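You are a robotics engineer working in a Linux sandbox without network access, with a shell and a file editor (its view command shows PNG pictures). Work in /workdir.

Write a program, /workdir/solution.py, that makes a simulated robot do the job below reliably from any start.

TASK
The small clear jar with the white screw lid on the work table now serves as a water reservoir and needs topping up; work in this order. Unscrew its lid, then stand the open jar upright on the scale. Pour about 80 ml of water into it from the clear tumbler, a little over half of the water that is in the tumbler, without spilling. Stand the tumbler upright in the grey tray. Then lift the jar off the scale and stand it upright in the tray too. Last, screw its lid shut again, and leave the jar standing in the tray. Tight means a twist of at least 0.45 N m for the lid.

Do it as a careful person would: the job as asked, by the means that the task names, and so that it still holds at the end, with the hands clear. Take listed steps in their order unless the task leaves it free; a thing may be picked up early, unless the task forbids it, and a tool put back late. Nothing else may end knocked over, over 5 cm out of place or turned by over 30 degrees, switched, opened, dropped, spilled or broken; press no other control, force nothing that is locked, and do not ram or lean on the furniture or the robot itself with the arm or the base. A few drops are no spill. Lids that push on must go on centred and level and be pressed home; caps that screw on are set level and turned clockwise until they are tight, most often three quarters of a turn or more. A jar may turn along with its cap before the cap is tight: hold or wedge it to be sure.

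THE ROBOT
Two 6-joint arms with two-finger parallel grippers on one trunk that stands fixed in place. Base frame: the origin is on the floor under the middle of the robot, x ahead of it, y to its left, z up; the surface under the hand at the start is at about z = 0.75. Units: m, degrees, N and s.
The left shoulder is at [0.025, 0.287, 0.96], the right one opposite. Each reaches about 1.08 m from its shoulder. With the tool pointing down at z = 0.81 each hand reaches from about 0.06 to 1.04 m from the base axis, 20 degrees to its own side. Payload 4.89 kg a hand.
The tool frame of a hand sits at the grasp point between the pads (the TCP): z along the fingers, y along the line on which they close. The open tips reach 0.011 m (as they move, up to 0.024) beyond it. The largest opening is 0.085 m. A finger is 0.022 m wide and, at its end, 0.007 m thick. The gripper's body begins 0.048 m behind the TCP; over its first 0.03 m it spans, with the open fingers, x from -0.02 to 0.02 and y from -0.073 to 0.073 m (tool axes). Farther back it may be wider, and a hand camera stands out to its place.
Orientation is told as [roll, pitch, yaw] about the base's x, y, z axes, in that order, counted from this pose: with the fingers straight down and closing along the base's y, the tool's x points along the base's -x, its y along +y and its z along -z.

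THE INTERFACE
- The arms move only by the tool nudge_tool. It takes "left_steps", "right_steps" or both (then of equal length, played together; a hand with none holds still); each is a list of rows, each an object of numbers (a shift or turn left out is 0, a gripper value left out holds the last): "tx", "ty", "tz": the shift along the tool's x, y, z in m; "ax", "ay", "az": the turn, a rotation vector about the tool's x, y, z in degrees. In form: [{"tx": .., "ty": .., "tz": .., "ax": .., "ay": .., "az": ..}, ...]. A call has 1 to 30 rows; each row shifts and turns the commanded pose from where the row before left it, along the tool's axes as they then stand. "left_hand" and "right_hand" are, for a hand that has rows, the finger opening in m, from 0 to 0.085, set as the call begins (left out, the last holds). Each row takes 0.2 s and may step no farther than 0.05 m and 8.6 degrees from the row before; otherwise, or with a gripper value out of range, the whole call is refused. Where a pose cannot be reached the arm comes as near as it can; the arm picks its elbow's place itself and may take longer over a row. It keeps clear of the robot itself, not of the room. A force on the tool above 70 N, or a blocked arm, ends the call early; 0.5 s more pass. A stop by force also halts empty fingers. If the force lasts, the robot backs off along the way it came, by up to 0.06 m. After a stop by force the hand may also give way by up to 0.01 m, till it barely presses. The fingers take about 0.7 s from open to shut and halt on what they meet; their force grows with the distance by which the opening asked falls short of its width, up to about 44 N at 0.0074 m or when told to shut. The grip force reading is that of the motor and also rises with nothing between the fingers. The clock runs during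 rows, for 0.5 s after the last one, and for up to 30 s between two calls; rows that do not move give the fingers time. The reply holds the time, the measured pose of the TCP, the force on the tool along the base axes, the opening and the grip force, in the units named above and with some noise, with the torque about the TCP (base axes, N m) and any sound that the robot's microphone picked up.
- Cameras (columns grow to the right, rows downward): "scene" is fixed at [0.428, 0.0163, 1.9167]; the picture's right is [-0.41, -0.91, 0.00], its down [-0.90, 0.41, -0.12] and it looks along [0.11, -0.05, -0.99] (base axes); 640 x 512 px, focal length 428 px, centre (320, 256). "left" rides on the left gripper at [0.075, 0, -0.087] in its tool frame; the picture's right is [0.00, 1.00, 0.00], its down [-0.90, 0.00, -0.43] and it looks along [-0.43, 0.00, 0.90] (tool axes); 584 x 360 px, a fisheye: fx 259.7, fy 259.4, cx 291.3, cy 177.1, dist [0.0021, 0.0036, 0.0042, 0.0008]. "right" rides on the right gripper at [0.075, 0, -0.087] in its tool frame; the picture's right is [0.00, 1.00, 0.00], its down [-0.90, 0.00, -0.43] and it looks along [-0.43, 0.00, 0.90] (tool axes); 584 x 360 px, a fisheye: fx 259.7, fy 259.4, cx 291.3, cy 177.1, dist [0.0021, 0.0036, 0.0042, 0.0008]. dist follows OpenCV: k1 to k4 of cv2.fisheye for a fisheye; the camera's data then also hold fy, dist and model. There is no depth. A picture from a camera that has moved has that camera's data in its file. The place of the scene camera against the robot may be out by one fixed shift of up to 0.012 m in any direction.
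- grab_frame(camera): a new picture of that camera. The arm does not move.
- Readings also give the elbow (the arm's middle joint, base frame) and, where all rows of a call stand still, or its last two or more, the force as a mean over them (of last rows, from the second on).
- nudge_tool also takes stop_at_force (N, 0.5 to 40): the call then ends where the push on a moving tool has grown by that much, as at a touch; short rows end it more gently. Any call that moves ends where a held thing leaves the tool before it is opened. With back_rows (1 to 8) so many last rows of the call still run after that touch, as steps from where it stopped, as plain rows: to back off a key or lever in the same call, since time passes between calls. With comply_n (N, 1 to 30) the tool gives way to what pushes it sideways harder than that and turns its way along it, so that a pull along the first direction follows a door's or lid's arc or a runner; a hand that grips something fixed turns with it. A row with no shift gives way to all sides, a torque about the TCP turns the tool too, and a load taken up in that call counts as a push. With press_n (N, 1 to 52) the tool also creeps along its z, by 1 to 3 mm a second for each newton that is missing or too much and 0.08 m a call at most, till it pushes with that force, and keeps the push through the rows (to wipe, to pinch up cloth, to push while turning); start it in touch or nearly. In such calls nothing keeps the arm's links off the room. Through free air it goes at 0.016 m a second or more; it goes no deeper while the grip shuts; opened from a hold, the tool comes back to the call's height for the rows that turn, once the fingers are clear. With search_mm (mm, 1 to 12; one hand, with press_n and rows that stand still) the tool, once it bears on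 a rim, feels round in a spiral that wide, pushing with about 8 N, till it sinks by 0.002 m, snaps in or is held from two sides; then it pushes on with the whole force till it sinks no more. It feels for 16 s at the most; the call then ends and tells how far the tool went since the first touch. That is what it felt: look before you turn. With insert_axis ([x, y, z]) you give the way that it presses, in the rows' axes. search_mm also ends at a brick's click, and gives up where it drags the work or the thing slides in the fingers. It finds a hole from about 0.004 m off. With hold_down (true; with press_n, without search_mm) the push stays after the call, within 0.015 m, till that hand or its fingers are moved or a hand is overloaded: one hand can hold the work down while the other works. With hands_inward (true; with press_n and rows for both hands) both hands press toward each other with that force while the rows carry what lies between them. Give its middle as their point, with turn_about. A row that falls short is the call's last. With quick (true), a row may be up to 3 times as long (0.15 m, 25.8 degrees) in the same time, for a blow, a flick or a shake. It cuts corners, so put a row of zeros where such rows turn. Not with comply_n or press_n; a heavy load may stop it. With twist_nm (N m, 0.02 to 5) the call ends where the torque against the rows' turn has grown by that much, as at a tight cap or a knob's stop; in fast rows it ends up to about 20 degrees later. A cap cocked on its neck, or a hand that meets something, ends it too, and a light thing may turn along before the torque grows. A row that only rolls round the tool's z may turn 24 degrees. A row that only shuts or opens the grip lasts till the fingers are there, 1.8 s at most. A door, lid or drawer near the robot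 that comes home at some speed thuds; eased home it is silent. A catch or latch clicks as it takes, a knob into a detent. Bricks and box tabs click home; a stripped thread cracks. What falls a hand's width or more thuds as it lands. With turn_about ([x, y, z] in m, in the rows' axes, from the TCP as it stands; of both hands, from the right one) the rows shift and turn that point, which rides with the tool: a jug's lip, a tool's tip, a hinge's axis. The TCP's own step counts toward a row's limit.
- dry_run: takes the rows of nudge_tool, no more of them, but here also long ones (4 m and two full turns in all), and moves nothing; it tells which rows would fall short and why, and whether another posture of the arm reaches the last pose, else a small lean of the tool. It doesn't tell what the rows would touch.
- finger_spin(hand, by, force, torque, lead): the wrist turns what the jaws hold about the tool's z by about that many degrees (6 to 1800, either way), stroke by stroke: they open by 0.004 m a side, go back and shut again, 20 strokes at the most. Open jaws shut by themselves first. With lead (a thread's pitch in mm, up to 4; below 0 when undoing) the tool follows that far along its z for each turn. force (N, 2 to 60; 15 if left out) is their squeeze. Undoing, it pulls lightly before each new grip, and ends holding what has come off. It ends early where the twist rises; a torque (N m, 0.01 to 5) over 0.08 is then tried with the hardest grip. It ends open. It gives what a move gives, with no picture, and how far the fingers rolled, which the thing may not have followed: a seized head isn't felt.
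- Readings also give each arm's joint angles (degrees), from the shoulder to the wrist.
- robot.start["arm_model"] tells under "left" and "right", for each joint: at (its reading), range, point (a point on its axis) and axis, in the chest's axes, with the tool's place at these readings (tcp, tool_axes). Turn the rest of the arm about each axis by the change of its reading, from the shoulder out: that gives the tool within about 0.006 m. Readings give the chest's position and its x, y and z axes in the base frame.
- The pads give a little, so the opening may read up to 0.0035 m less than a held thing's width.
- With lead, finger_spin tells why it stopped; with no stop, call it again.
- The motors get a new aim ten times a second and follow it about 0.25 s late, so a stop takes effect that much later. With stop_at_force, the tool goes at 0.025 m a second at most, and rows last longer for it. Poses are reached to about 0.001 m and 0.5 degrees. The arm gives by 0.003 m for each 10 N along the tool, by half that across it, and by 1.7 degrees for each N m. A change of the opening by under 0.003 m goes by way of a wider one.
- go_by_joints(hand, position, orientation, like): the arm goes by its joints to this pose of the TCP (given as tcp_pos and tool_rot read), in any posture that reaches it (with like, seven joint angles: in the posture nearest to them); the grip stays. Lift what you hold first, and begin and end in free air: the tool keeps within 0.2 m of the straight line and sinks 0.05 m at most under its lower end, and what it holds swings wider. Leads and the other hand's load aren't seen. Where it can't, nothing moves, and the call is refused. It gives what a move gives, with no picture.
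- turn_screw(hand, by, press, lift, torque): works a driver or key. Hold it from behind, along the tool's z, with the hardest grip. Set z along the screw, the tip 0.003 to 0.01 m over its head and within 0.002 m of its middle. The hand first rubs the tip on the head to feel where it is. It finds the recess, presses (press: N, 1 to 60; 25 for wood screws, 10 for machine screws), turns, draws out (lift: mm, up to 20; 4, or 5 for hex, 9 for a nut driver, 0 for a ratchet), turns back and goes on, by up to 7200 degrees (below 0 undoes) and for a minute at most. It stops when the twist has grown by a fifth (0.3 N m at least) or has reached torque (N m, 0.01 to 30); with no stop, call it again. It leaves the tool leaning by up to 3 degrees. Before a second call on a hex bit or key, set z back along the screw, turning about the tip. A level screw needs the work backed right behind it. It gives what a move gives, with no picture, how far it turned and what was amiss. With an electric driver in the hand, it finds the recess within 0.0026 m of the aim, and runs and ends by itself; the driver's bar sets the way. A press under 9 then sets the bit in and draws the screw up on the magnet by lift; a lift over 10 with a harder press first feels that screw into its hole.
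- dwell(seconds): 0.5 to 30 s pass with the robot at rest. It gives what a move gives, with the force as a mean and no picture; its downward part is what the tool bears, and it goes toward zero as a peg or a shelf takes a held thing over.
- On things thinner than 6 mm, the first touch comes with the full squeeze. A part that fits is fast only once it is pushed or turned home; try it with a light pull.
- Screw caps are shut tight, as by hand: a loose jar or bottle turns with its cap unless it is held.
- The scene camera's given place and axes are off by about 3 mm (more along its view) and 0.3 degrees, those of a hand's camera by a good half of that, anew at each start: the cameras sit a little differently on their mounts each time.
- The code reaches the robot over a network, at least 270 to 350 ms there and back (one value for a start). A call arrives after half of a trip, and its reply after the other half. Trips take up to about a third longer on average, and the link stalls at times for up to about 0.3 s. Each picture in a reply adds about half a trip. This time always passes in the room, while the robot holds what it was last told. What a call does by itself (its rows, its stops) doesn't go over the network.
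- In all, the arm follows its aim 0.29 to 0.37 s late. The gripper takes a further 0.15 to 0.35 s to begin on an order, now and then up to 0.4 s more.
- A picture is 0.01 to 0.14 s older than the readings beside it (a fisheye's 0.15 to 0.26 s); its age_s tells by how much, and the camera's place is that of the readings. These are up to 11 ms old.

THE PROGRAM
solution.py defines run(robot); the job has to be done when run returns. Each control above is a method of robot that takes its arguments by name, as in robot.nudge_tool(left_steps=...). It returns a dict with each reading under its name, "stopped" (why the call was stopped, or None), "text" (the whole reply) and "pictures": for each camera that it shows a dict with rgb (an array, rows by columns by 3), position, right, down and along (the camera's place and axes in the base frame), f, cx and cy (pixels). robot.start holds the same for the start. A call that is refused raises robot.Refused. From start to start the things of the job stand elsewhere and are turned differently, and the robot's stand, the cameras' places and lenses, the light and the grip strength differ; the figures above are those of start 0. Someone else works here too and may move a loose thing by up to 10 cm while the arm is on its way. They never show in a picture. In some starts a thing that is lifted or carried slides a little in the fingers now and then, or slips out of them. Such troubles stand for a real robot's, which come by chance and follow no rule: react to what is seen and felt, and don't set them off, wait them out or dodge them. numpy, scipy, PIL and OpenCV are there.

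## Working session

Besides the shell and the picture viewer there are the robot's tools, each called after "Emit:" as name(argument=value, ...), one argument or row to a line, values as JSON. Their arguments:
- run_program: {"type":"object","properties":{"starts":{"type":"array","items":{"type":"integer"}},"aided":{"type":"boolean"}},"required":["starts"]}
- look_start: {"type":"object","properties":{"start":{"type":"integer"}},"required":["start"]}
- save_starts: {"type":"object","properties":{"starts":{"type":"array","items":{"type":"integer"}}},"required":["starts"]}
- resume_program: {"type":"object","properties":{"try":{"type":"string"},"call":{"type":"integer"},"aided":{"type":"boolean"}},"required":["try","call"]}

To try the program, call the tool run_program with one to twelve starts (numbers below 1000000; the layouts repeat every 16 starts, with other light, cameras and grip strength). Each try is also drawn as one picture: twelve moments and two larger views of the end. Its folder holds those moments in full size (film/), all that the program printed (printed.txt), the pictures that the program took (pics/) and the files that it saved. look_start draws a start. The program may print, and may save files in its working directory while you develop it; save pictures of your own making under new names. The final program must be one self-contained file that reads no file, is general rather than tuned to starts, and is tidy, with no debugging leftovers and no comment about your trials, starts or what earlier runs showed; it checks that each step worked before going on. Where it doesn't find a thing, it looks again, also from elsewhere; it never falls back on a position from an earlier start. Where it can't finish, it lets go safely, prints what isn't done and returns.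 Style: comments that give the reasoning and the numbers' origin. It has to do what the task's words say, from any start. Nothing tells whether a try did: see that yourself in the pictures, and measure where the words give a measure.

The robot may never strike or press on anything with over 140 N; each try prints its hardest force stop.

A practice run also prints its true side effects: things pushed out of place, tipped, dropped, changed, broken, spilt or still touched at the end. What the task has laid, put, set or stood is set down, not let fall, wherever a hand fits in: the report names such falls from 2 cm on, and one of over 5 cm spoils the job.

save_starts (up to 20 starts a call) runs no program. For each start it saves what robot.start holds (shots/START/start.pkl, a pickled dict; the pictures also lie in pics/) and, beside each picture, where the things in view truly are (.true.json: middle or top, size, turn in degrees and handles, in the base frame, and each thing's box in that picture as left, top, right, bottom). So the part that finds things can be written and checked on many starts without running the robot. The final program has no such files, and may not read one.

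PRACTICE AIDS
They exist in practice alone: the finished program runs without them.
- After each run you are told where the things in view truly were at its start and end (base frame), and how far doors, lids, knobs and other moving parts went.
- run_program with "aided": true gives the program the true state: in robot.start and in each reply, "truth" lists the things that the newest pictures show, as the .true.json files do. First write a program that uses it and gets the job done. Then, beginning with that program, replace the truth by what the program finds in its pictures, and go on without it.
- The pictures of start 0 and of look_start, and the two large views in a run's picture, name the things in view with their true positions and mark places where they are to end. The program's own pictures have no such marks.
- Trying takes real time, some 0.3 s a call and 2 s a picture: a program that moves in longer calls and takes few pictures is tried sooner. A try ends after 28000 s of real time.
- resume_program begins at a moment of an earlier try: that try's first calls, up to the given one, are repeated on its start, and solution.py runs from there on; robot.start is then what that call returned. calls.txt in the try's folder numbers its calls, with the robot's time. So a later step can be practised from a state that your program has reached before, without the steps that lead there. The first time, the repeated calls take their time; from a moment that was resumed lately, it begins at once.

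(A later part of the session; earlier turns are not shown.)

```bash
cd /workdir; cat src/50_job.py | head -420
```

```text
# ----------------------------------------------------------------------------------------------------------------
# The job
# ----------------------------------------------------------------------------------------------------------------

WANTED, ENOUGH = 80, 72               # g of water: asked for, and within a tenth of that
BRIMMING, PER_DEGREE = 48.3, 4.8      # the tilt at which the water reaches the tumbler's lip; g for each degree more
READY = 42.0                          # the tilt at which the tumbler waits over the jar
HOVER = 0.03                          # the lid comes and goes this far over its seat, 0.021 over the neck
TIGHT = 0.7                           # N m: well over the 0.45 asked for, and no more than the lid had at first


class Job(Hands):
    """The steps. Each can be run again after a slip, and goes on from what is done by then."""

    def __init__(self, robot):
        super().__init__(robot)
        self.bare = None                          # spots on the table with nothing on them
        self.lid_is_loose = False
        self.tare, self.brimming = None, BRIMMING

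    def survey(self):
        """Each thing is sought where a hand can work with it, the scale with its display toward the robot."""
        pictures = self.robot.start["pictures"]
        views = [View(pictures["scene"])]
        for arm in self.arms:
            arm.mount = camera_mount(pictures[arm.side], arm.p, arm.R)
            views.append(View(pictures[arm.side], arm.p + arm.R @ arm.mount))
        self.bare = bare_spots(views, grid(np.arange(0.38, 0.63, 0.02), np.arange(-0.26, 0.35, 0.02)))
        ranges = [(0.5, 1.08), (-0.3, 0.35), (-90, 90)]
        tray = self.hunt("tray", TRAY.search, ranges, 0.012, 0.7, lambda pose: True, views)
        scale = self.hunt("scale", SCALE.search, ranges, 0.012, 0.7, lambda pose: norm((pose - tray)[:2]) > 0.15, views)
        self.flats = {TRAY: np.r_[tray[:2], (tray[2] + 90) % 180 - 90], SCALE: scale}
        for thing in (self.jar, self.tumbler):
            self.hunt_for(thing, [(0.32, 0.8), (-0.55, 0.4)], views)

    def spots(self, home):
        """The bare spots that are a hand's width from all that stands on the table, the nearest to home first."""
        self.check_scene()
        feet = [at(xy, TABLE) for xy in self.bare if self.footing(xy)[2] == TABLE
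                and all(norm(xy - t.place()[0][:2]) > 0.14 for t in self.loose() if t.arm.held is not t)]
        return sorted(feet, key=lambda foot: norm(foot[:2] - home))

    def take_for_work(self, thing, home, will_do):
        """Take a vessel so that will_do(foot, R). If it stands too close to the robot or to another thing for that,
        first move it to a bare spot near home."""
        self.take(thing)
        if will_do(thing.foot, thing.arm.R):
            return
        for foot in self.spots(home)[:60:3]:
            R = self.best_grip(thing, foot)
            if R is not None and any(will_do(foot, self.best_grip(thing, foot, slant)) for slant in thing.slants[:-1]):
                self.stand(thing, lambda _: foot, R)
                if thing.has_slid() or not will_do(thing.foot, thing.arm.R):
                    self.release(thing)
                    self.take(thing)
                return
        raise Trouble(f"there is no room to work with the {thing.name}")

    # ---- the lid ----

    def strokes(self, foot, obstacles):
        """How the left hand can turn the lid of a jar at foot: the lean and the two end azimuths of its longest
        stroke, a degree of lean counting as 0.7 of stroke. The stroke's length comes first in the result."""
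        best = -np.inf, None
        for lean in self.lid.slants:
            first = None
            for azimuth in Lid.azimuths:
                R = from_above(azimuth, lean)
                p = self.lid.grip_point(foot + LID_LOOSE * UP, R)
                shape, lifted = self.left.shape(p, R, 0.074, bend=16), self.left.shape(p + HOVER * UP, R, bend=5)
                free = shape is not None and lifted is not None and gap(shape, obstacles) > 0
                first = None if not free else azimuth if first is None else first
                if first is not None and azimuth - first >= 30 and azimuth - first - 0.7 * lean > best[0]:
                    best = azimuth - first - 0.7 * lean, (lean, first, azimuth)
        return best

    def strokes_if(self, foot, R):
        """The same, were the right hand to hold the jar at foot with the axes R."""
        shape = None if R is None else self.right.shape(self.jar.grip_point(foot, R), R, self.jar.width)
        if shape is None:
            return -np.inf, None
        return self.strokes(foot, np.vstack([placed(shape, np.zeros(3), margin=0.009),
                                             self.tumbler.balls(*self.tumbler.place(), 0.008)]))

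    def planned_strokes(self):
        plan = self.strokes(self.jar.place()[0], self.tall(self.left, self.jar))[1]
        if plan is None:
            raise Trouble("the left hand has no room to turn the lid")
        return plan

    def grip_lid(self, bottom, R):
        """Shut the left hand, which is open round the lid or over it, on the lid that is on the jar."""
        p = self.lid.grip_point(bottom, R)
        if norm(p - self.left.p) > 0.005:
            self.left.move(p, R, step=0.012)
        self.left.settle(p, R)
        if not self.close_on(self.lid, bottom):
            raise Slipped(self.lid)

    def next_stroke(self, azimuth, lean):
        """Let go of the lid, swing round it to this azimuth and take it again."""
        bottom, self.left.held = self.lid.place()[0], None
        self.left.grip(0.073)
        p, R = self.left.p, self.left.R
        back = azimuth - self.azimuth()
        self.left.follow(lambda s: (p, turn(UP, s * back) @ R), spin=8.4)
        self.grip_lid(at(self.jar.place()[0], bottom[2]), from_above(azimuth, lean))

    def azimuth(self):
        """That of the left hand while it works from above."""
        return (bearing(self.left.R[:, 1]) + 120) % 360 - 210

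    def lid_on_jar(self):
        """Where the right hand's camera sees the lid's lower edge on the jar, or None if the jar is open. The lid
        scores over 0.4, the bare neck under 0.15."""
        view, top = self.right.look(), self.jar.place()[0] + 0.112 * UP
        ranges = near(top[:2], 0.012) + [(top[2] - 0.009, top[2] + 0.009)]
        score, bottom = search(view, partial(LID.rate, view), ranges, (0.0015,) * 3, top)[0]
        return bottom if score > 0.22 else None

    def reach_for_lid(self, bottom, R):
        self.lid.foot = None
        self.travel(self.left, self.lid.grip_point(bottom, R) + HOVER * UP, R)
        self.grip_lid(bottom, R)

    def undo(self, lean, low, high):
        """Turn the held lid anticlockwise till a light pull takes it off the held jar."""
        left, turned = self.left, 0
        # The thread is three quarters of a turn long; three turns allow for fingers that slide on the lid.
        while turned < 1080:
            self.lid_is_loose |= turned > 300
            if self.lid_is_loose:
                before = left.p
                if not left.touch(0.008 * UP, force=7, step=0.002):
                    left.move(before + HOVER * UP, step=0.008)
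                    return
                left.move(before)
            if self.azimuth() > low + 5:
                self.next_stroke(low, lean)
            # It breaks away within 15 degrees, and is given time for that.
            gently = 0 if turned else 15
            left.follow(left.screw(self.jar.place()[0], gently), spin=2.5)
            left.follow(left.screw(self.jar.place()[0], high - low - gently), spin=8.4)
            turned += high - low
        raise Trouble("the lid does not come off")

    def lay_lid_aside(self):
        """On a bare spot on the left, out of the way of the right arm. Gives a picture of it there."""
        plans = ((foot, self.best_grip(self.lid, foot)) for foot in self.spots((0.48, 0.2)))
        foot, R = next((plan for plan in plans if plan[1] is not None), (None, None))
        return self.put(self.lid, lambda _: foot, R)

    def find_fallen_lid(self):
        """It may have bounced some way. It may also lie on the right hand, which lets it down by going away."""
        centre, self.lid.foot = (self.left.p if self.lid.foot is None else self.lid.foot), None
        if norm((self.right.p - self.jar.foot)[:2]) < JAR_R:
            self.release(self.jar)
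        self.make_way(self.right)
        self.hunt_for(self.lid, near(centre[:2], 0.25))

    def turn_lid_over(self):
        """The right hand takes the held lid from the side, between the left hand's fingers, and rolls over with it.
        Its last joint allows 170 degrees, so the left hand comes back leaning by the 10 that are missing."""
        left, right, lid = self.left, self.right, self.lid
        self.carry(lid, at((0.58, -0.05), TABLE + 0.16), from_above(-45))     # the right camera swings 0.1 below it
        middle, R = lid.place()[0] + LID_H / 2 * UP, from_side(45, 0)
        p, back = middle - 0.01 * R[:, 2], middle - 0.1 * R[:, 2]
        rolled, lean = turn(R[:, 2], 170) @ R, turn(R[:, 2], -10)
        again = middle + lean @ (left.p - middle), lean @ left.R
        self.travel(right, back, R)
        right.move(p, R, step=0.012)
        right.grip(0.0)
        left.held, lid.foot = None, None
        left.grip(0.075)
        left.move(left.p + 0.1 * UP)
        right.move(p, rolled)
        left.move(*again, step=0.012)
        left.grip(0.0)
        right.grip(OPEN)
        right.move(back, step=0.015)
        right.move(back, R)
        left.held = lid
        self.make_way(right)

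    def recover_lid(self):
        """Lay a fallen lid aside, right way up, and take hold of the jar again. Upside down it shows the thread in
        its far wall, which is under 0.15 blank; the top that would hide it is over 0.8."""
        lid = self.lid
        self.find_fallen_lid()
        for upside_down in (False, True, True):
            self.take(lid)
            if upside_down:
                self.turn_lid_over()
            view = self.lay_lid_aside()
            far_wall = 0.028 * np.array([[heading(bearing(lid.foot - view.eye) + a) for a in range(-50, 51, 20)]])
            if view.tone("blank", lid.foot + 0.009 * UP + far_wall, 0.8).mean() > 0.45:
                lid.model = LID
                return self.take(self.jar)
        raise Trouble("the lid keeps lying upside down")

    def open_jar(self):
        if not self.lid_is_loose:
            if self.left.p[1] < 0.3:
                self.make_way(self.left)
            self.take_for_work(self.jar, (0.55, -0.1), lambda foot, R: self.strokes_if(foot, R)[0] >= 100)
        bottom = self.lid_on_jar()
        if bottom is None and not self.lid_is_loose:
            raise Slipped(self.jar)
        if bottom is not None:
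            lean, low, high = self.planned_strokes()
            self.lid.slant = lean
            self.reach_for_lid(bottom, from_above(low, lean))
            self.undo(lean, low, high)
        self.jar.model = OPEN_JAR
        if self.left.held:
            self.lay_lid_aside()
            self.lid.model = LID
        else:
            self.find_fallen_lid()

    # ---- the water ----

    def jar_to_scale(self):
        self.take_posture(self.left, True)
        self.take(self.jar)
        pan = self.on(SCALE, PAN_X, 0, SCALE_TOP)
        self.put(self.jar, lambda _: pan, self.best_grip(self.jar, pan))

    def weigh(self):
        """Read the scale with the right hand's camera, from the right, where the left hand never comes. None if
        it can be read from none of three places."""
        pose = np.r_[self.on(SCALE, DISPLAY_X, 0, 0)[:2], self.flats[SCALE][2]]
        for azimuth, dip in ((50, 20), (35, 30), (65, 30)):
            p, R = at(pose, SCALE_TOP + 0.047) - 0.04 * heading(azimuth), from_side(azimuth, dip)
            if norm(self.right.p - p) > 0.005:
                if not self.way(self.right, p, R):
                    continue
                self.travel(self.right, p, R)
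            grams = read_display(self.right.look(), pose)
            if grams is not None:
                return grams
        return None

    def pouring_pose(self, azimuth, tilt, past=-0.004, over=None):
        """The left hand's pose with the tumbler tilted, and its lip past the middle of the jar's mouth and over it.
        It tilts 50 degrees to the right of the fingers, which keeps the wrist off the table and the camera off the
        jar. The stream carries up to 0.02 forward, so the lip stays a little short of the middle, and it is as low
        as lets the wall clear the neck by 6 mm."""
        if over is None:
            over = 0.006 + (NECK_R + past) / np.tan(np.radians(tilt))
        toward = heading(azimuth - 50)
        p, R = self.tumbler.carried_to(-TUMBLER_H * UP - TUMBLER_R * toward, from_side(azimuth, self.tumbler.slant))
        tip = turn(np.cross(UP, toward), tilt)
        return self.jar.foot + (JAR_H + over) * UP + past * toward + tip @ p, tip @ R

    def tilting(self, azimuth):
        """The path from upright beside the jar to ready over it."""
        return lambda s: self.pouring_pose(azimuth, READY * s, -0.055 + 0.051 * s ** 1.5, 0.05 - 0.018 * s ** 3)

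    def dip(self, azimuth, grams):
        """Tip the tumbler and bring it back so that about grams run out. A trickle clings to the glass and a gush
        shoots past the jar, so the flow is started and cut briskly and held at about 50 g a second between: 2 degrees
        a row, with the tilt 5.7 degrees ahead of what has run out. The least that goes over cleanly is 10 g."""
        def ramp(a, b, step):
            return np.linspace(a, b, 1 + int(np.ceil(abs(b - a) / step)))[1:]
        knee = self.brimming + 8
        peak = max(knee, self.brimming + 5.7 + grams / PER_DEGREE)
        tilts = np.r_[ramp(READY, knee, 7.5), ramp(knee, peak, 2.1), ramp(peak, READY, 8)]
        self.brimming = peak - 5.7
        self.left.play(rows_through([(self.left.p, self.left.R)] + [self.pouring_pose(azimuth, t) for t in tilts]))

    def fill(self, azimuth, grams, width):
        """Dip the tumbler, which is ready over the jar, till the scale has gained enough; it now shows grams. The
        first dip is meant to give all of it. Tells if the tumbler stayed put in the fingers, which had this width:
        it is tapered, so sliding down by 6 mm parts them by 0.5 mm."""
        for _ in range(3):
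            if self.left.width > width + 0.0005:
                return False
            if self.brimming == BRIMMING:
                self.tare = grams
                self.dip(azimuth, WANTED)
            # With less than half of it in the jar the water has gone astray, and more would only follow it.
            elif None not in (grams, self.tare) and WANTED / 2 < grams - self.tare < ENOUGH:
                self.dip(azimuth, min(WANTED - (grams - self.tare), 25))
            else:
                break
            grams = self.weigh()
        print("The scale could not be read; the water was measured by the tilt alone." if None in (grams, self.tare)
              else f"Poured {grams - self.tare} ml of {WANTED}.")
        return True

    def pour(self):
        left, tumbler = self.left, self.tumbler
        self.make_way(self.right)
        self.take_for_work(tumbler, (0.52, 0.12), lambda foot, R: R is not None and dip_of(R) < 20)
        self.check_scene()
        azimuth = next((a for a in (-35, -45, -25, -55, -15) if all(
            left.shape(*pose) is not None for pose in (self.tilting(a)(0), self.pouring_pose(a, 78)))), None)
        if azimuth is None:
            raise Trouble("the left hand cannot pour into the jar where it stands")
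        beside = at(self.jar.foot - 0.14 * heading(azimuth - 50), CARRY), from_side(azimuth, tumbler.slant)
        self.carry(tumbler, *beside)
        grams = self.weigh()
        if not self.sight(self.jar, self.right.look()) or self.jar.foot[2] != SCALE_TOP:
            self.jar_to_scale()
            grams = self.weigh()
        if self.check_seat(tumbler) and not tumbler.has_slid():
            tilting, width = self.tilting(azimuth), left.width
            try:
                left.follow(straight(left.p, left.R, *tilting(0)), tilting, step=0.015, spin=5)
                left.settle(*tilting(1), 0.0015)
                if self.fill(azimuth, grams, width):
                    return
            finally:
                left.follow(straight(left.p, left.R, *tilting(1)), lambda s: tilting(1 - s),
                            straight(*tilting(0), *tumbler.carried_to(*beside)), step=0.015, spin=5)
        # It has slid, and is put back to be taken anew: here it might come down on the edge of the scale.
        self.make_way(self.right)
        self.stand(tumbler, lambda _: tumbler.foot, self.best_grip(tumbler, tumbler.foot))
        raise Slipped(tumbler)

    # ---- the tray ----

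    def sight_tray(self, view):
        """Correct its place from close by. The hand hides over half of it there, which lowers the score as much."""
        score, pose = TRAY.search(view, near(self.flats[TRAY], 0.018), 0.003)[0]
        if score > 0.15:
            self.flats[TRAY] = pose

    def in_tray(self, across, along, misses):
        """A place in the tray; each time that a vessel comes down on the rim, it lies farther in."""
        return self.on(TRAY, across + 0.008 * misses, along - np.sign(along) * 0.005 * misses, TRAY_FLOOR)

    def seen_in_tray(self, thing):
        """See from above that the tray is under it."""
        self.check_scene()
        return self.footing(thing.foot)[2] == TRAY_FLOOR

    def tumbler_to_tray(self):
        """It goes to the tray's left end, 0.013 from the rim, which leaves most room for the work on the jar."""
        self.take(self.tumbler)
        self.check_scene()
        where = partial(self.in_tray, -0.02, 0.072)
        self.sight_tray(self.put(self.tumbler, where, self.best_grip(self.tumbler, where(0)), self.sight_tray))
        self.make_way(self.left)
        if not self.seen_in_tray(self.tumbler):
            raise Slipped(self.tumbler)

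    def jar_to_tray(self):
        """It goes along the tray's near side, 0.010 from the rim, to where the left hand gets the longest strokes.
        Only if the right arm reaches none of these places does it go closely into the corner."""
        self.take_posture(self.left, False)
        self.take(self.jar, self.jar.slants[:2])
        self.check_scene()
        plans = []
        for across, along, penalty in ((-0.031, -0.035, 0), (-0.031, -0.055, 0), (-0.031, -0.075, 0),
                                       (-0.037, -0.082, 360)):
            where = partial(self.in_tray, across, along)
            for R in self.grips(self.jar, where(0), self.jar.slant, (30, 33, 36, 40, 45)):
                plans.append((self.strokes_if(where(0), R)[0] - penalty, where, R))
        _, where, R = max(plans, key=lambda plan: plan[0], default=(0, None, None))
        self.put(self.jar, where, R, leave=False)
        if not self.seen_in_tray(self.jar):
            raise Slipped(self.jar)

    def lay_lid_on(self, R):
        """Bring the held lid down over the neck. It drops on only within 1.5 mm; off that it stays on the rim,
        9 mm higher, and the hand then feels round for the neck."""
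        left, lid = self.left, self.lid
        for _ in range(3):
            self.carry(lid, self.jar.place()[0] + (LID_LOOSE + HOVER) * UP, R)
            self.check_seat(lid)
            self.check_seat(self.jar)
            foot, axis = self.jar.place()
            over = lid.carried_to(foot + (JAR_H + 0.004) * axis, R)
            left.move(*over, step=0.01)
            left.settle(*over, 0.0006)
            if left.touch(-0.02 * UP, force=4):
                # Fingertips that have come to reach below the lid's edge would clamp the jar's neck as well.
                if lid.has_slid(0.005):
                    raise Slipped(lid)
                if lid.place()[0][2] - self.jar.foot[2] > LID_LOOSE + 0.003:
                    left.play([{}], press_n=8, search_mm=4, insert_axis=(-UP @ left.R).tolist())
                if lid.place()[0][2] - self.jar.foot[2] < LID_LOOSE + 0.003:
                    return
            left.move(left.p + 0.02 * UP, step=0.008)
        raise Trouble("the lid does not go over the neck")

    def tighten(self, lean, low, high):
        """Turn the lid clockwise, briskly till the twist rises, then by degrees: from there it grows by 0.03 N m a
        degree. Tells if it got tight."""
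        left, turned, near_end = self.left, 0, False
        while turned < 720:
            start, centre = self.azimuth(), self.jar.place()[0]
            if start - low < 8:
                self.next_stroke(high, lean)
                continue
            if near_end:
                left.follow(left.screw(centre, -np.clip((TIGHT + 0.05 - left.twist) / 0.04, 3, 8)), spin=3)
                if left.twist > TIGHT - 0.05:
                    return True
                near_end = left.twist > 0.1
            else:
                near_end = left.follow(left.screw(centre, low - start), spin=6, twist_nm=0.25) is not None
            turned += max(start - self.azimuth(), 20)
        return False

    def shut_jar(self):
        """A lid that has gone on askew gets stiff while it still sits high; it is then undone and laid on anew."""
        left, lid, jar = self.left, self.lid, self.jar
        bottom = self.lid_on_jar()
        if bottom is None and lid.model is FALLEN_LID and not left.held:
            self.recover_lid()
        lean, low, high = self.planned_strokes()
        R = from_above(high, lean)
        if bottom is None:
            self.take(lid, [lean])
        self.take(jar)
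```

```bash
cd /workdir; tail -n +420 src/50_job.py; cat src/90_debug.py; cat dev/c.sh
```

```text
        self.take(jar)
        for again in range(3):
            if bottom is not None:
                self.reach_for_lid(bottom, R)
            if again:
                self.undo(lean, low, high)
            if again or bottom is None or bottom[2] - jar.foot[2] > LID_LOOSE + 0.003:
                self.lay_lid_on(R)
            tight = self.tighten(lean, low, high)
            left.held, lid.foot = None, None
            left.grip(0.076)
            left.move(left.p + HOVER * UP, step=0.012)
            self.make_way(left)
            bottom = self.lid_on_jar()
            if bottom is None:
                raise Slipped(lid)
            if tight and bottom[2] - jar.foot[2] < (LID_SHUT + LID_LOOSE) / 2:
                jar.model = SHUT_JAR
                return
        raise Trouble("the lid does not get tight")

    def leave_jar(self):
        self.release(self.jar)
        stands = self.sight(self.jar, self.right.look())
        self.make_way(self.right)
        if not (self.seen_in_tray(self.jar) and stands):
            raise Trouble("the jar is not seen standing in the tray")

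    # ---- the whole ----

    def attempt(self, step):
        for _ in range(10):
            try:
                return step()
            except Slipped as slip:
                print(f"The {slip.args[0].name} has slipped or shifted; taking it again.")
                self.lower_and_release(slip.args[0])
                if slip.args[0] is self.lid:
                    self.lid.model = FALLEN_LID
        raise Trouble("things keep slipping from the fingers")

    def run(self):
        steps = {"find the things": self.survey, "unscrew the lid": self.open_jar,
                 "stand the jar on the scale": self.jar_to_scale, "pour the water": self.pour,
                 "stand the tumbler in the tray": self.tumbler_to_tray, "stand the jar in the tray": self.jar_to_tray,
                 "screw the lid shut": self.shut_jar, "leave the jar in the tray": self.leave_jar}
        for k, step in enumerate(steps.values()):
            try:
                self.attempt(step)
            except (Trouble, self.robot.Refused) as trouble:
                print(f"Stopped: {trouble}. Not done: {', '.join(list(steps)[k:])}.")
                for arm in self.arms:
                    if arm.held:
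                        self.lower_and_release(arm.held)
                return
        print("Done.")


def run(robot):
    Job(robot).run()


# ---- development only ----
import pickle, json, time
np.set_printoptions(precision=4, suppress=True, linewidth=200)
DBG = dict(n=0, t=0.0, job=None)
def _r(v, k=4):
    return None if v is None else np.round(np.asarray(v, float), k).tolist()
import builtins
def log(*a):
    with open('log.txt', 'a') as f: builtins.print(f"[{DBG['n']:3d} {DBG['t']:5.1f}]", *a, file=f)
def print(*a): builtins.print(*a); log('PRINT', *a)
class Spy:
    def __init__(s, robot): s._r = robot; s.start = robot.start; s.Refused = robot.Refused
    def __getattr__(s, name):
        def f(**kw):
            j = DBG['job']; d = DBG.get('drop')
            if d and name == 'nudge_tool' and 'left_steps' in kw and j.left.held is j.lid and DBG.get('step') == d[0]:
                p, R = j.left.p, j.left.R; jar = j.jar.place()[0]; was = norm((j.lid.place()[0] - jar)[:2])
                for k, row in enumerate(kw['left_steps']):
                    p = p + R @ [row.get(c, 0) for c in ('tx', 'ty', 'tz')]; R = R @ turn([row.get(c, 0) for c in ('ax', 'ay', 'az')], 1)
                    now = norm((p + R @ j.lid.seat[0] - jar)[:2])
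                    if (was - d[1]) * (now - d[1]) < 0:
                        DBG['drop'] = None; log('FORCED DROP at', now, _r(p + R @ j.lid.seat[0]))
                        s._r.nudge_tool(left_steps=kw['left_steps'][:k + 1]); s._r.nudge_tool(left_steps=[{}], left_hand=0.066); DBG['n'] += 2
                        kw = dict(left_steps=[{}], left_hand=0.0); break
            r = getattr(s._r, name)(**kw); DBG['n'] += 1; DBG['t'] = r.get('time', DBG['t'])
            if name == 'grab_frame':
                c = kw['camera']; j = DBG['job']
                pickle.dump(dict(pic=r['pictures'][c], readings=dict(j.left.readings, pictures=None), truth=r.get('truth', []), mount=[a.mount for a in j.arms]), open(f"{DBG['n']:03d}_{c}_.pkl", 'wb'))
                log('PIC', c)
            else:
                for k in ('left', 'right'):
                    if k + '_steps' in kw or kw.get('hand') == k:
                        o = {a: b for a, b in kw.items() if a not in (k + '_steps', 'position', 'orientation', 'like', 'insert_axis', 'hand')}
                        log(' ', k[0].upper(), len(kw.get(k + '_steps', [])), o or '', 'p', _r(r[k + '_tcp_pos']), 'w', r[k + '_width'], 'F', r[k + '_contact_force'], 'Tz', r[k + '_ft_torque'][2], ('STOP ' + str(r['stopped'])[:70]) if r['stopped'] else '', r.get('sound') or '')
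                if 'search_mm' in kw: log(r['text'][:300])
                if name == 'dwell': log('dwell', {k: v for k, v in r.items() if 'force' in k and 'grip' not in k})
            return r
        return f
def _wrap(cls, name, show):
    old = getattr(cls, name)
    def new(s, *a, **k):
        t = time.process_time(); r = old(s, *a, **k); log(name, show(s, a, r), 'cpu %.1f' % (time.process_time() - t)); return r
    setattr(cls, name, new)
_wrap(Round, 'search_held', lambda s, a, r: (round(r[0], 2), 'foot', _r(r[1]), 'shift', _r(r[1] - a[1]), 'lean', _r(np.degrees(r[2][:2]), 1)))
_rs = Round.search
def _search(s, *a, **k):
    r = _rs(s, *a, **k); DBG.setdefault('fits', []).append((round(r[0][0], 2), _r(r[0][1]))); return r
Round.search = _search
def _fits():
    return DBG.pop('fits', [])[-4:]
_wrap(Hands, 'sight', lambda s, a, r: (a[0].name, r, _r(a[0].foot), _fits()[-2:]))
_wrap(Hands, 'hunt', lambda s, a, r: (a[0], _r(r), _fits() and ''))
_wrap(Hands, 'check_scene', lambda s, a, r: ([_r(v) for v in s.flats.values()], _fits()))
_wrap(Job, 'lid_on_jar', lambda s, a, r: (_r(r), 'jar', _r(s.jar.place()[0])))
_wrap(Hands, 'choose_grip', lambda s, a, r: (a[0].name, a[0].slant, round(bearing(r[:, 1]) - 90)))
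_wrap(Job, 'weigh', lambda s, a, r: r)
_wrap(Job, 'planned_strokes', lambda s, a, r: r)
_wrap(Job, 'sight_tray', lambda s, a, r: _r(s.flats[TRAY]))
_wrap(Job, 'lay_lid_on', lambda s, a, r: _r(s.lid.place()[0] - s.jar.place()[0]))
_wrap(Job, 'turn_lid_over', lambda s, a, r: '')
_wrap(Job, 'tighten', lambda s, a, r: r)
MODELS = dict(SHUT_JAR=SHUT_JAR, OPEN_JAR=OPEN_JAR, TUMBLER=TUMBLER, LID=LID, FALLEN_LID=FALLEN_LID)
def dump_state(j):
    d = dict(n=DBG['n'], flats=[_r(j.flats[f], 5) for f in (TRAY, SCALE)] if j.flats else None, mounts=[_r(a.mount, 5) for a in j.arms], bare=_r(j.bare),
             things={t.name: dict(foot=_r(t.foot, 5), seat=_r(t.seat, 5), held=t.arm.held is t, slant=t.slant, model=[k for k, v in MODELS.items() if v is t.model][0]) for t in (j.jar, j.tumbler, j.lid)},
             other={k: (v.item() if isinstance(v, np.generic) else v) for k, v in vars(j).items() if v is None or isinstance(v, (bool, int, float, np.generic)) and k != 'bare'})
    json.dump(d, open(f"state_{DBG['n']:03d}.json", 'w'))
def load_state(j, d):
    A = lambda v: None if v is None else np.array(v)
    DBG['n'] = d['n']; j.flats = {TRAY: A(d['flats'][0]), SCALE: A(d['flats'][1])}; j.bare = A(d['bare'])
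    for a, m in zip(j.arms, d['mounts']): a.mount = A(m)
    for t in (j.jar, j.tumbler, j.lid):
        e = d['things'][t.name]; t.foot = A(e['foot']); t.seat = None if e['seat'] is None else tuple(A(e['seat'])); t.model = MODELS[e['model']]; t.slant = e['slant']
        if e['held']: t.arm.held = t
    vars(j).update(d['other'])
RESUME = None
TESTS = {}
_attempt = Job.attempt
def attempt(s, step):
    global RESUME
    if RESUME:
        if step.__name__ != RESUME[0]: return
        load_state(s, RESUME[1]); RESUME = None
    log('=====', step.__name__); dump_state(s); DBG['step'] = step.__name__
    test = TESTS.get(round(s.robot.start['left_tcp_pos'][0], 4), {}) if not DBG.get('test') else DBG['test']; DBG['test'] = test or {'none': 0}
    if step.__name__ == 'survey' or 'drop' in test: DBG['drop'] = test.pop('drop', None); log('TEST', test, DBG['drop'])
    for what, shift in test.get(step.__name__, {}).items():
        log('WRONG BELIEF', what, shift)
        if what == 'tray': s.flats[TRAY] = s.flats[TRAY] + np.r_[shift, 0]
        else: getattr(s, what).foot = getattr(s, what).foot + np.r_[shift, 0]
    if DBG.get('pre'): exec(DBG.pop('pre'), globals(), dict(s=s)); log('PRE done')
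    if test.get('blind') == step.__name__:
        old = Hands.check_scene
        def once(self): Hands.check_scene = old; log('check_scene skipped')
        Hands.check_scene = once
    if step.__name__ == DBG.get('stop'): raise Trouble('asked to stop')
    return _attempt(s, step)
Job.attempt = attempt
def run(robot):
    DBG['job'] = Job(Spy(robot)); DBG['job'].run(); log('end')
f=$(ls -d /workdir/runs/$1*/ | head -1); g=$f/log.txt; [ -f $g ] || g=$f/printed.txt
sed -n "/^\[ *$2 /,/^\[ *$3 /p" $g | grep -v "PIC" | sed 's/cpu.*//; s/STOP stopped in/STOP/; s/(left hand)//; s/(right hand)//; s/the force on the tool changed by as mu.*/force/' | cut -c1-${4:-170}
```

```bash
cd /workdir; cat src/40_hands.py
```

```text
# ----------------------------------------------------------------------------------------------------------------
# Handling: finding, taking, carrying and setting down
# ----------------------------------------------------------------------------------------------------------------

CARRY = TABLE + CLUTTER + 0.008       # the height of a carried thing's foot: over the clutter and the tray's rim
BACK = 0.07                           # this far back, the fingertips are 0.025 short of a vessel


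class Thing:
    """A round thing: how a hand takes it, and what is known of its place. It either stands on its foot or sits in
    the hand."""

    def __init__(self, name, model, arm, width, slants):
        self.name, self.model, self.arm = name, model, arm
        self.width = width                        # what the opening reads with the fingers shut on it
        self.slants = slants                      # the hand's slants that can take it, the best first
        self.slant = slants[0]                    # the one that it was last taken with
        self.foot = None                          # where it stands or last stood
        self.seat = None                          # its foot and axis in the tool frame, while it is held

    def place(self):
        """Its foot and axis."""
        if self.arm.held is not self:
            return self.foot, UP
        return self.arm.p + self.arm.R @ self.seat[0], self.arm.R @ self.seat[1]

    def balls(self, foot, axis, margin=0.0):
        return placed(upright_balls(self.model.radius, self.model.height), foot, upright(axis).T, margin)

    def has_slid(self, by=0.012):
        """Whether it is held too far from its proper grip to be worked with."""
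        return norm(self.grip_point(self.place()[0], self.arm.R) - self.arm.p) > by

    def carried_to(self, foot, R):
        """The pose of the hand, with axes as near to R as can be, that has the held thing upright at foot."""
        R = upright(R @ self.seat[1]) @ R
        return foot - R @ self.seat[0], R


class Vessel(Thing):
    """It is taken from the side. holds gives, for each dip of the hand, the TCP's height over the vessel's foot and
    how far it stops short of the axis, which keeps the palm off the vessel."""
    flipped, azimuths, axes = True, range(-120, 121, 3), staticmethod(from_side)

    def __init__(self, name, model, arm, width, holds):
        super().__init__(name, model, arm, width, list(holds))
        self.holds = holds

    def grip_point(self, foot, R):
        height, short = self.holds[min(self.holds, key=lambda dip: abs(dip - dip_of(R)))]
        return foot + height * UP - short * heading(bearing(R[:, 2]))

    def approach(self, R):
        back = -BACK * heading(bearing(R[:, 2]))
        return [back + 0.1 * UP, back + 0.015 * UP, np.zeros(3)]


class Lid(Thing):
    """It is taken from above; where the arm is at its full stretch, the hand leans away from the robot."""
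    flipped, azimuths, axes = False, range(-115, 65, 5), staticmethod(from_above)

    def grip_point(self, foot, R):
        """The lowest corner of the fingertips, 0.011 off their middle, ends 2.5 mm over the lid's lower edge."""
        return foot + (0.0025 - tip_reach(self.width) * R[2, 2] + 0.011 * abs(R[2, 0])) * UP

    def approach(self, R):
        return [0.1 * UP, 0.03 * UP, np.zeros(3)]


class Hands:
    """What the two arms can do with the things on the table, and what is known of where these are."""

    def __init__(self, robot):
        self.robot = robot
        readings = dict(robot.start)
        self.left, self.right = self.arms = [Arm(robot, readings, side) for side in ("left", "right")]
        # The jar is held on its label, and level, which keeps the hand's camera out of the way of the work on the
        # lid. The tumbler is held low, so that the fingers clear the jar's mouth, and with enough dip for the wrist
        # to clear the table. The steeper holds are for a vessel that stands close to the robot.
        self.jar = Vessel("jar", SHUT_JAR, self.right, 0.0716,
                          {1: (0.078, 0.006), 7: (0.078, 0.006), 50: (0.088, 0.005)})
        self.tumbler = Vessel("tumbler", TUMBLER, self.left, 0.0763, {16: (0.052, 0.003), 45: (0.068, 0.005)})
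        self.lid = Lid("lid", LID, self.left, 0.0607, (0, 15, 25, 35))
        self.flats = {}                           # (x, y, yaw) of SCALE and TRAY

    # ---- what is where ----

    def loose(self, without=None):
        """The things whose own place is known; a lid that is on the jar has none."""
        return [t for t in (self.jar, self.tumbler, self.lid) if t is not without and t.place()[0] is not None]

    def on(self, flat, x, y, z):
        """A point given in the axes of the scale or the tray."""
        pose = self.flats[flat]
        return at(pose, z) + turn(UP, pose[2]) @ [x, y, 0.0]

    def floor(self, xy):
        """For each place, the height of what a thing stands on there."""
        z = np.full(len(xy), TABLE)
        for flat, half, height in ((SCALE, SCALE_HALF, SCALE_TOP), (TRAY, TRAY_HALF, TRAY_FLOOR)):
            local = (xy - self.flats[flat][:2]) @ turn(UP, self.flats[flat][2])[:2, :2]
            z[(np.abs(local) < half).all(1)] = height
        return z

    def footing(self, xy):
        return at(xy, self.floor(np.array([xy[:2]]))[0])

    def vacant(self, xy, without=None):
        """One round thing fits another's model fairly well, so no find may overlap a known thing."""
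        return all(norm(xy - t.place()[0][:2]) > 0.055 or t.place()[0][2] > TABLE + 0.1 for t in self.loose(without))

    def scene(self):
        return View(self.robot.grab_frame(camera="scene")["pictures"]["scene"])

    def hunt(self, name, find, ranges, step, enough, allowed, views=None):
        """Search with all cameras; if that fails, move the empty hands and search again."""
        for where in (None, (0.5, 0.4), (0.45, 0.2), (0.65, 0.25)):
            for arm in self.arms:
                if where and not arm.held:
                    p = at(where, 1.12) * arm.mirror * [1, -1, 1]
                    self.travel(arm, p, from_side(25 * arm.mirror[1], 40) if arm.flipped else from_above(0))
            views = views or [self.scene()] + [arm.look() for arm in self.arms]
            pose = locate(find, views, ranges, step, enough, allowed)
            if pose is not None:
                return pose
            views = None
        raise Trouble(f"the {name} is not to be seen standing on the table")

    def hunt_for(self, thing, ranges, views=None):
        xy = self.hunt(thing.name, partial(thing.model.search, floor=self.floor), ranges, 0.005,
                       2.8 * thing.model.sure, partial(self.vacant, without=thing), views)
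        thing.foot = self.footing(xy)

    def sight(self, thing, view):
        """Find a standing thing in a close picture, up to 0.12 from where it was, and tell if it is there. A chance
        fit just where it was is unlikely, so there a fainter outline will do, as in the shadow of the hand."""
        fits = [(score / 0.6 if norm(xy - thing.foot[:2]) < 0.004 else score, xy)
                for reach, step in ((0.008, 0.002), (0.12, 0.003))
                for score, xy in thing.model.search(view, near(thing.foot[:2], reach), step, self.floor)[:3]]
        score, xy = max((f for f in fits if self.vacant(f[1], thing)), key=lambda f: f[0], default=(0, None))
        if score > thing.model.sure:
            thing.foot = self.footing(xy)
        return score > thing.model.sure

    def check_scene(self):
        """Someone may have moved a thing since it was last seen. Believe so where the scene camera shows it clearly
        better elsewhere; its error of up to 0.016 is put right by a close look when the hand gets there."""
        view = self.scene()

        def moved(find, pose, step, sure):
            here = max((score for score, fit in find(view, near(pose, 0.016), 0.004) if norm((fit - pose)[:2]) < 0.02),
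                       default=0)
            score, there = find(view, near(pose[:2], 0.12) + near(pose, 0.05)[2:], step)[0]
            return there if score > max(sure, here + 0.12) else None
        for flat, pose in self.flats.items():
            there = moved(flat.search, pose, 0.012, 0.33)
            self.flats[flat] = pose if there is None else there
        for thing in self.loose():
            if thing.arm.held is not thing:
                find = partial(thing.model.search, floor=self.floor)
                there = moved(find, thing.foot[:2], 0.005, 1.5 * thing.model.sure)
                if there is not None and self.vacant(there, thing):
                    thing.foot = self.footing(there)

    def check_seat(self, thing):
        """See how the thing sits in the fingers now, and tell if it could be seen."""
        arm, model = thing.arm, HELD_LID if thing is self.lid else thing.model
        score, foot, axis = model.search_held(arm.look(), *thing.place(), arm.p, arm.R)
        if score < 0.7 * model.sure:
            return False
        # The fit's own scatter is 2 degrees for the glass, so a smaller lean is none.
        top, known = foot + model.height * axis, thing.place()[1]
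        axis = known if norm(axis - known) < np.radians(4) else axis
        thing.seat = (top - model.height * axis - arm.p) @ arm.R, axis @ arm.R
        return True

    def stands(self, thing):
        """Whether a thing that is still in the fingers would stay standing without them."""
        foot, axis = thing.place()
        under = self.floor(np.array([foot + 0.02 * heading(a) for a in range(0, 360, 45)])[:, :2])
        return bool((np.abs(under - foot[2]) < 0.008).all()) and axis[2] > np.cos(np.radians(12))

    # ---- planning ----

    def tall(self, arm, without=None):
        """What an arm should stay well away from, as balls with a margin: the other arm and the round things."""
        other = self.left if arm is self.right else self.right
        return np.vstack([placed(other.present_shape(), np.zeros(3), margin=0.009)]
                         + [t.balls(*t.place(), 0.003 if t is self.lid else 0.008)
                            for t in self.loose(without) if t is not arm.held])

    def low(self):
        """What it may pass closely over: the scale and the tray's rim."""
        if len(self.flats) < 2:
            return np.array([[0, 0, 0, 0.0]])
        top = grid(*[np.arange(0.01 - half, half - 0.009, 0.018) for half in SCALE_HALF], [SCALE_TOP - 0.011], [0.013])
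        x, y = TRAY_HALF - 0.003
        corners = np.array([[x, y, 1], [x, -y, 1], [-x, -y, 1], [-x, y, 1]]) * [1, 1, TRAY_RIM - 0.003]
        rim = np.vstack([rod(corners[k - 1], corners[k], 0.005, 22) for k in range(4)])
        return np.vstack([placed(balls, at(self.flats[flat], 0), turn(UP, self.flats[flat][2]))
                          for flat, balls in ((SCALE, top), (TRAY, rim))])

    def way(self, arm, p, R, without=None):
        """The lowest and straightest clear way up, across and down to a pose, or None. A load goes round what is in
        its way rather than over it, so that it would not fall far."""
        obstacles, here, axes = np.vstack([self.tall(arm, without), self.low()]), arm.p, arm.R
        load = placed(arm.held.balls(*arm.held.place()), -here @ axes, axes.T) if arm.held else np.zeros((0, 4))

        def room(p, R):
            shape = arm.shape(p, R, arm.width, bend=3)
            return -1.0 if shape is None else gap(np.vstack([shape, placed(load, p, R)]), obstacles)

        def clear(path, least):
            return all(room(*path(s)) > least for s in np.linspace(0, 1, 1 + pieces(path, 0.015, 5))[1:])

        def lowest(p, R):
            """The TCP's height at which hand and load are over the clutter."""
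            balls = placed(np.vstack([hand_balls(arm.width), load]), p, R)
            return p[2] + CARRY - (balls[:, 2] - balls[:, 3]).min()
        heights = np.arange(max(lowest(here, axes), lowest(p, R)), 1.3, 0.04)
        bulges = (0, 0.05, -0.05, 0.1, -0.1, 0.15, -0.15, 0.2, -0.2) if arm.held else (0, 0.1, -0.1)
        # Both ends may lie within a margin, as where a thing stands; the way must not go deeper into it.
        at_start, at_end = (np.clip(room(*pose), -0.01, 0) - 0.001 for pose in ((here, axes), (p, R)))
        climbing_cost = 10 if arm.held else 1
        for z, bulge in sorted(product(heights, bulges), key=lambda way: climbing_cost * way[0] + abs(way[1])):
            a, b = at(here, max(z, here[2])), at(p, max(z, p[2]))
            up, across, down = straight(here, axes, a, axes), arm.swing(a, axes, b, R, bulge), straight(b, R, p, R)
            if clear(across, 0) and clear(up, at_start) and clear(down, at_end):
                return up, across, down
        return None

    def grips(self, thing, foot, slant, azimuths=None):
        """The hand's axes that can take or leave a thing at foot. First come those with most room round the hand
        and in the elbow, and with the wrist farthest from its singular line."""
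        arm, tall, low = thing.arm, self.tall(thing.arm, thing), self.low()
        rated = []
        for R in (thing.axes(azimuth, slant) for azimuth in azimuths or thing.azimuths):
            points = [thing.grip_point(foot, R) + shift for shift in [0.04 * UP] + thing.approach(R)]
            shapes = list(takewhile(lambda shape: shape is not None, (arm.shape(p, R) for p in points)))
            if len(shapes) < len(points):
                continue
            room, joints = gap(np.vstack(shapes), tall), np.array([arm.solve(p, R, arm.flipped)[0] for p in points])
            if room > 0 and gap(np.vstack(shapes), low) > 0:
                rated.append((1000 * min(room, 0.03) + min(160 - joints[:, 2].max(), joints[:, 2].min(), 30)
                              - 0.15 * abs(abs(joints[-1, 4]) - 90) - 0.02 * abs(joints[-1, 5]), R))
        return [R for _, R in sorted(rated, key=lambda grip: -grip[0])]

    def best_grip(self, thing, foot, slant=None):
        return next(iter(self.grips(thing, foot, thing.slant if slant is None else slant)), None)

    # ---- moves ----

    def clear_way(self, arm, p, R, without=None):
        way = self.way(arm, p, R, without)
        if way is None:
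            raise Trouble(f"the {arm.side} arm has no clear way")
        return way

    def travel(self, arm, p, R, without=None):
        stopped = arm.follow(*self.clear_way(arm, p, R, without))
        if stopped and arm.held:
            raise Slipped(arm.held)
        if stopped or norm(arm.p - p) > 0.02:
            raise Trouble(f"the {arm.side} arm was stopped on its way")

    def carry(self, thing, foot, R):
        """Bring the held thing to hang upright at foot. A vessel that slides in the fingers lands on the table while
        they still hold its top, and dragged on it would tip or push things away. So it goes low, slowly and by feel:
        the hand must bear over half of the empty jar's 1.8 N, and stops at a push of 0.5 N, since 1 N moves the tray.
        After a stop it goes on 6 mm higher than before."""
        arm = thing.arm
        if thing is self.lid:
            return self.travel(arm, *thing.carried_to(foot, R))
        for _ in range(8):
            up, across, down = self.clear_way(arm, *thing.carried_to(foot, R))
            arm.follow(up, step=0.015)
            if arm.load() > 1 and not arm.follow(across, down, step=0.02, stop_at_force=0.5) and arm.load() > 1:
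                return None
            if not self.check_seat(thing) and arm.load() < 1 or self.stands(thing):
                raise Slipped(thing)
            arm.move(arm.p + (max(CARRY - thing.place()[0][2], 0) + 0.006) * UP, step=0.015)
        raise Trouble(f"the {thing.name} keeps meeting something on its way")

    def make_way(self, arm):
        """Take an empty hand to where it is in nobody's way."""
        self.travel(arm, *arm.rest(arm.flipped))

    def take_posture(self, arm, flipped):
        if arm.flipped != flipped:
            self.make_way(arm)
            arm.change_posture()

    def close_on(self, thing, foot):
        """Shut the fingers and tell if they hold the thing. They bring it to their middle."""
        arm = thing.arm
        arm.grip(0.0)
        if abs(arm.width - thing.width) > 0.004:
            arm.grip(OPEN)
            return False
        foot = foot - arm.R[:, 1] * ((foot - arm.p) @ arm.R[:, 1])
        arm.held, thing.seat = thing, ((foot - arm.p) @ arm.R, UP @ arm.R)
        return True

    def reach_round(self, thing, R, stages):
        """Bring the open fingers round a standing thing, looking at each stage whether it is still there."""
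        arm = thing.arm
        for k in stages:
            aim = thing.foot
            p = thing.grip_point(aim, R) + thing.approach(R)[k]
            if k == 0:
                self.travel(arm, p, R)
            elif k == 1:
                arm.move(p, R)
            elif norm(p - arm.p) > 0.003:
                arm.move(p, R, **(dict(step=0.005, stop_at_force=5) if thing is self.lid else dict(step=0.012)))
            seen = self.sight(thing, arm.look())
            # The open fingers have 4 mm to spare on each side of the tumbler.
            if not seen or norm(thing.foot - aim) > (0.025, 0.008, 0.003)[k]:
                if k == 2:
                    arm.move(arm.p + thing.approach(R)[1], step=0.012)
                if not seen:
                    self.travel(arm, at(arm.p, max(arm.p[2], 1.0)), arm.R, without=thing)
                    self.hunt_for(thing, near(thing.foot[:2], 0.2))
                return False
        arm.settle(thing.grip_point(thing.foot, R), R, 0.0015)
        return True

    def choose_grip(self, thing, slants):
        for slant in slants:
            for R in self.grips(thing, thing.foot, slant)[:18:2]:
                if self.way(thing.arm, thing.grip_point(thing.foot, R) + thing.approach(R)[0], R):
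                    thing.slant = slant
                    return R
        raise Trouble(f"there is no room to take the {thing.name}")

    def take(self, thing, slants=None):
        arm = thing.arm
        if arm.held is thing:
            return
        self.take_posture(arm, thing.flipped)
        for _ in range(6):
            already_round = norm(thing.grip_point(thing.foot, arm.R) - arm.p) < 0.006
            R = arm.R if already_round else self.choose_grip(thing, slants or thing.slants)
            if self.reach_round(thing, R, (2,) if already_round else (0, 1, 2)):
                if self.close_on(thing, thing.foot):
                    return
                arm.move(arm.p + thing.approach(R)[1], step=0.012)
        raise Trouble(f"the {thing.name} could not be gripped")

    def stand(self, thing, where, R, on_arrival=None):
        """Carry the held thing to where(misses) and set it down there by feel; the fingers stay shut. on_arrival gets
        a picture taken over the place, and may correct it."""
        arm = thing.arm
        if R is None:
            raise Trouble(f"there is no room to set the {thing.name} down")
        for misses in range(4):
            self.carry(thing, at(where(misses), CARRY), R)
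            if on_arrival:
                on_arrival(arm.look())
            foot = where(misses)
            arm.settle(*thing.carried_to(at(foot, CARRY), R), 0.002)
            touched = (arm.touch((foot[2] + 0.005 - thing.place()[0][2]) * UP, force=5, step=0.004)
                       or arm.touch(-0.024 * UP))
            # Met too early or too late, it has either slid in the fingers or come down on an edge.
            if abs(thing.place()[0][2] - foot[2]) > 0.004:
                self.check_seat(thing)
            if touched and self.stands(thing):
                thing.foot = self.footing(thing.place()[0])
                return
        raise Trouble(f"the {thing.name} did not come to stand")

    def release(self, thing, leave=True):
        arm = thing.arm
        thing.foot, arm.held = self.footing(thing.place()[0]), None
        arm.grip(OPEN)
        if leave:
            arm.move(arm.p + (0.08 * UP if thing is self.lid else thing.approach(arm.R)[1]), step=0.015)
        elif norm(thing.grip_point(thing.foot, arm.R) - arm.p) > 0.004:
            arm.move(thing.grip_point(thing.foot, arm.R), step=0.012)

    def put(self, thing, where, R, on_arrival=None, leave=True):
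        """Stand it there, let go and see that it does stand there. Gives that picture."""
        self.stand(thing, where, R, on_arrival)
        self.release(thing, leave)
        view = thing.arm.look()
        if not self.sight(thing, view) or thing.foot[2] != where(0)[2]:
            raise Slipped(thing)
        return view

    def lower_and_release(self, thing):
        """Whatever still hangs in the fingers is let down till it meets something, so that it does not fall."""
        arm = thing.arm
        if arm.held is thing:
            thing.foot, arm.held = thing.place()[0], None
            hand = placed(hand_balls(arm.width), arm.p, arm.R)
            depth = min(thing.foot[2] - TABLE + 0.005, (hand[:, 2] - hand[:, 3]).min() - TABLE - 0.002)
            if arm.width > 0.01 and depth > 0:
                arm.touch(-depth * UP, step=0.003)
            self.release(thing)
```

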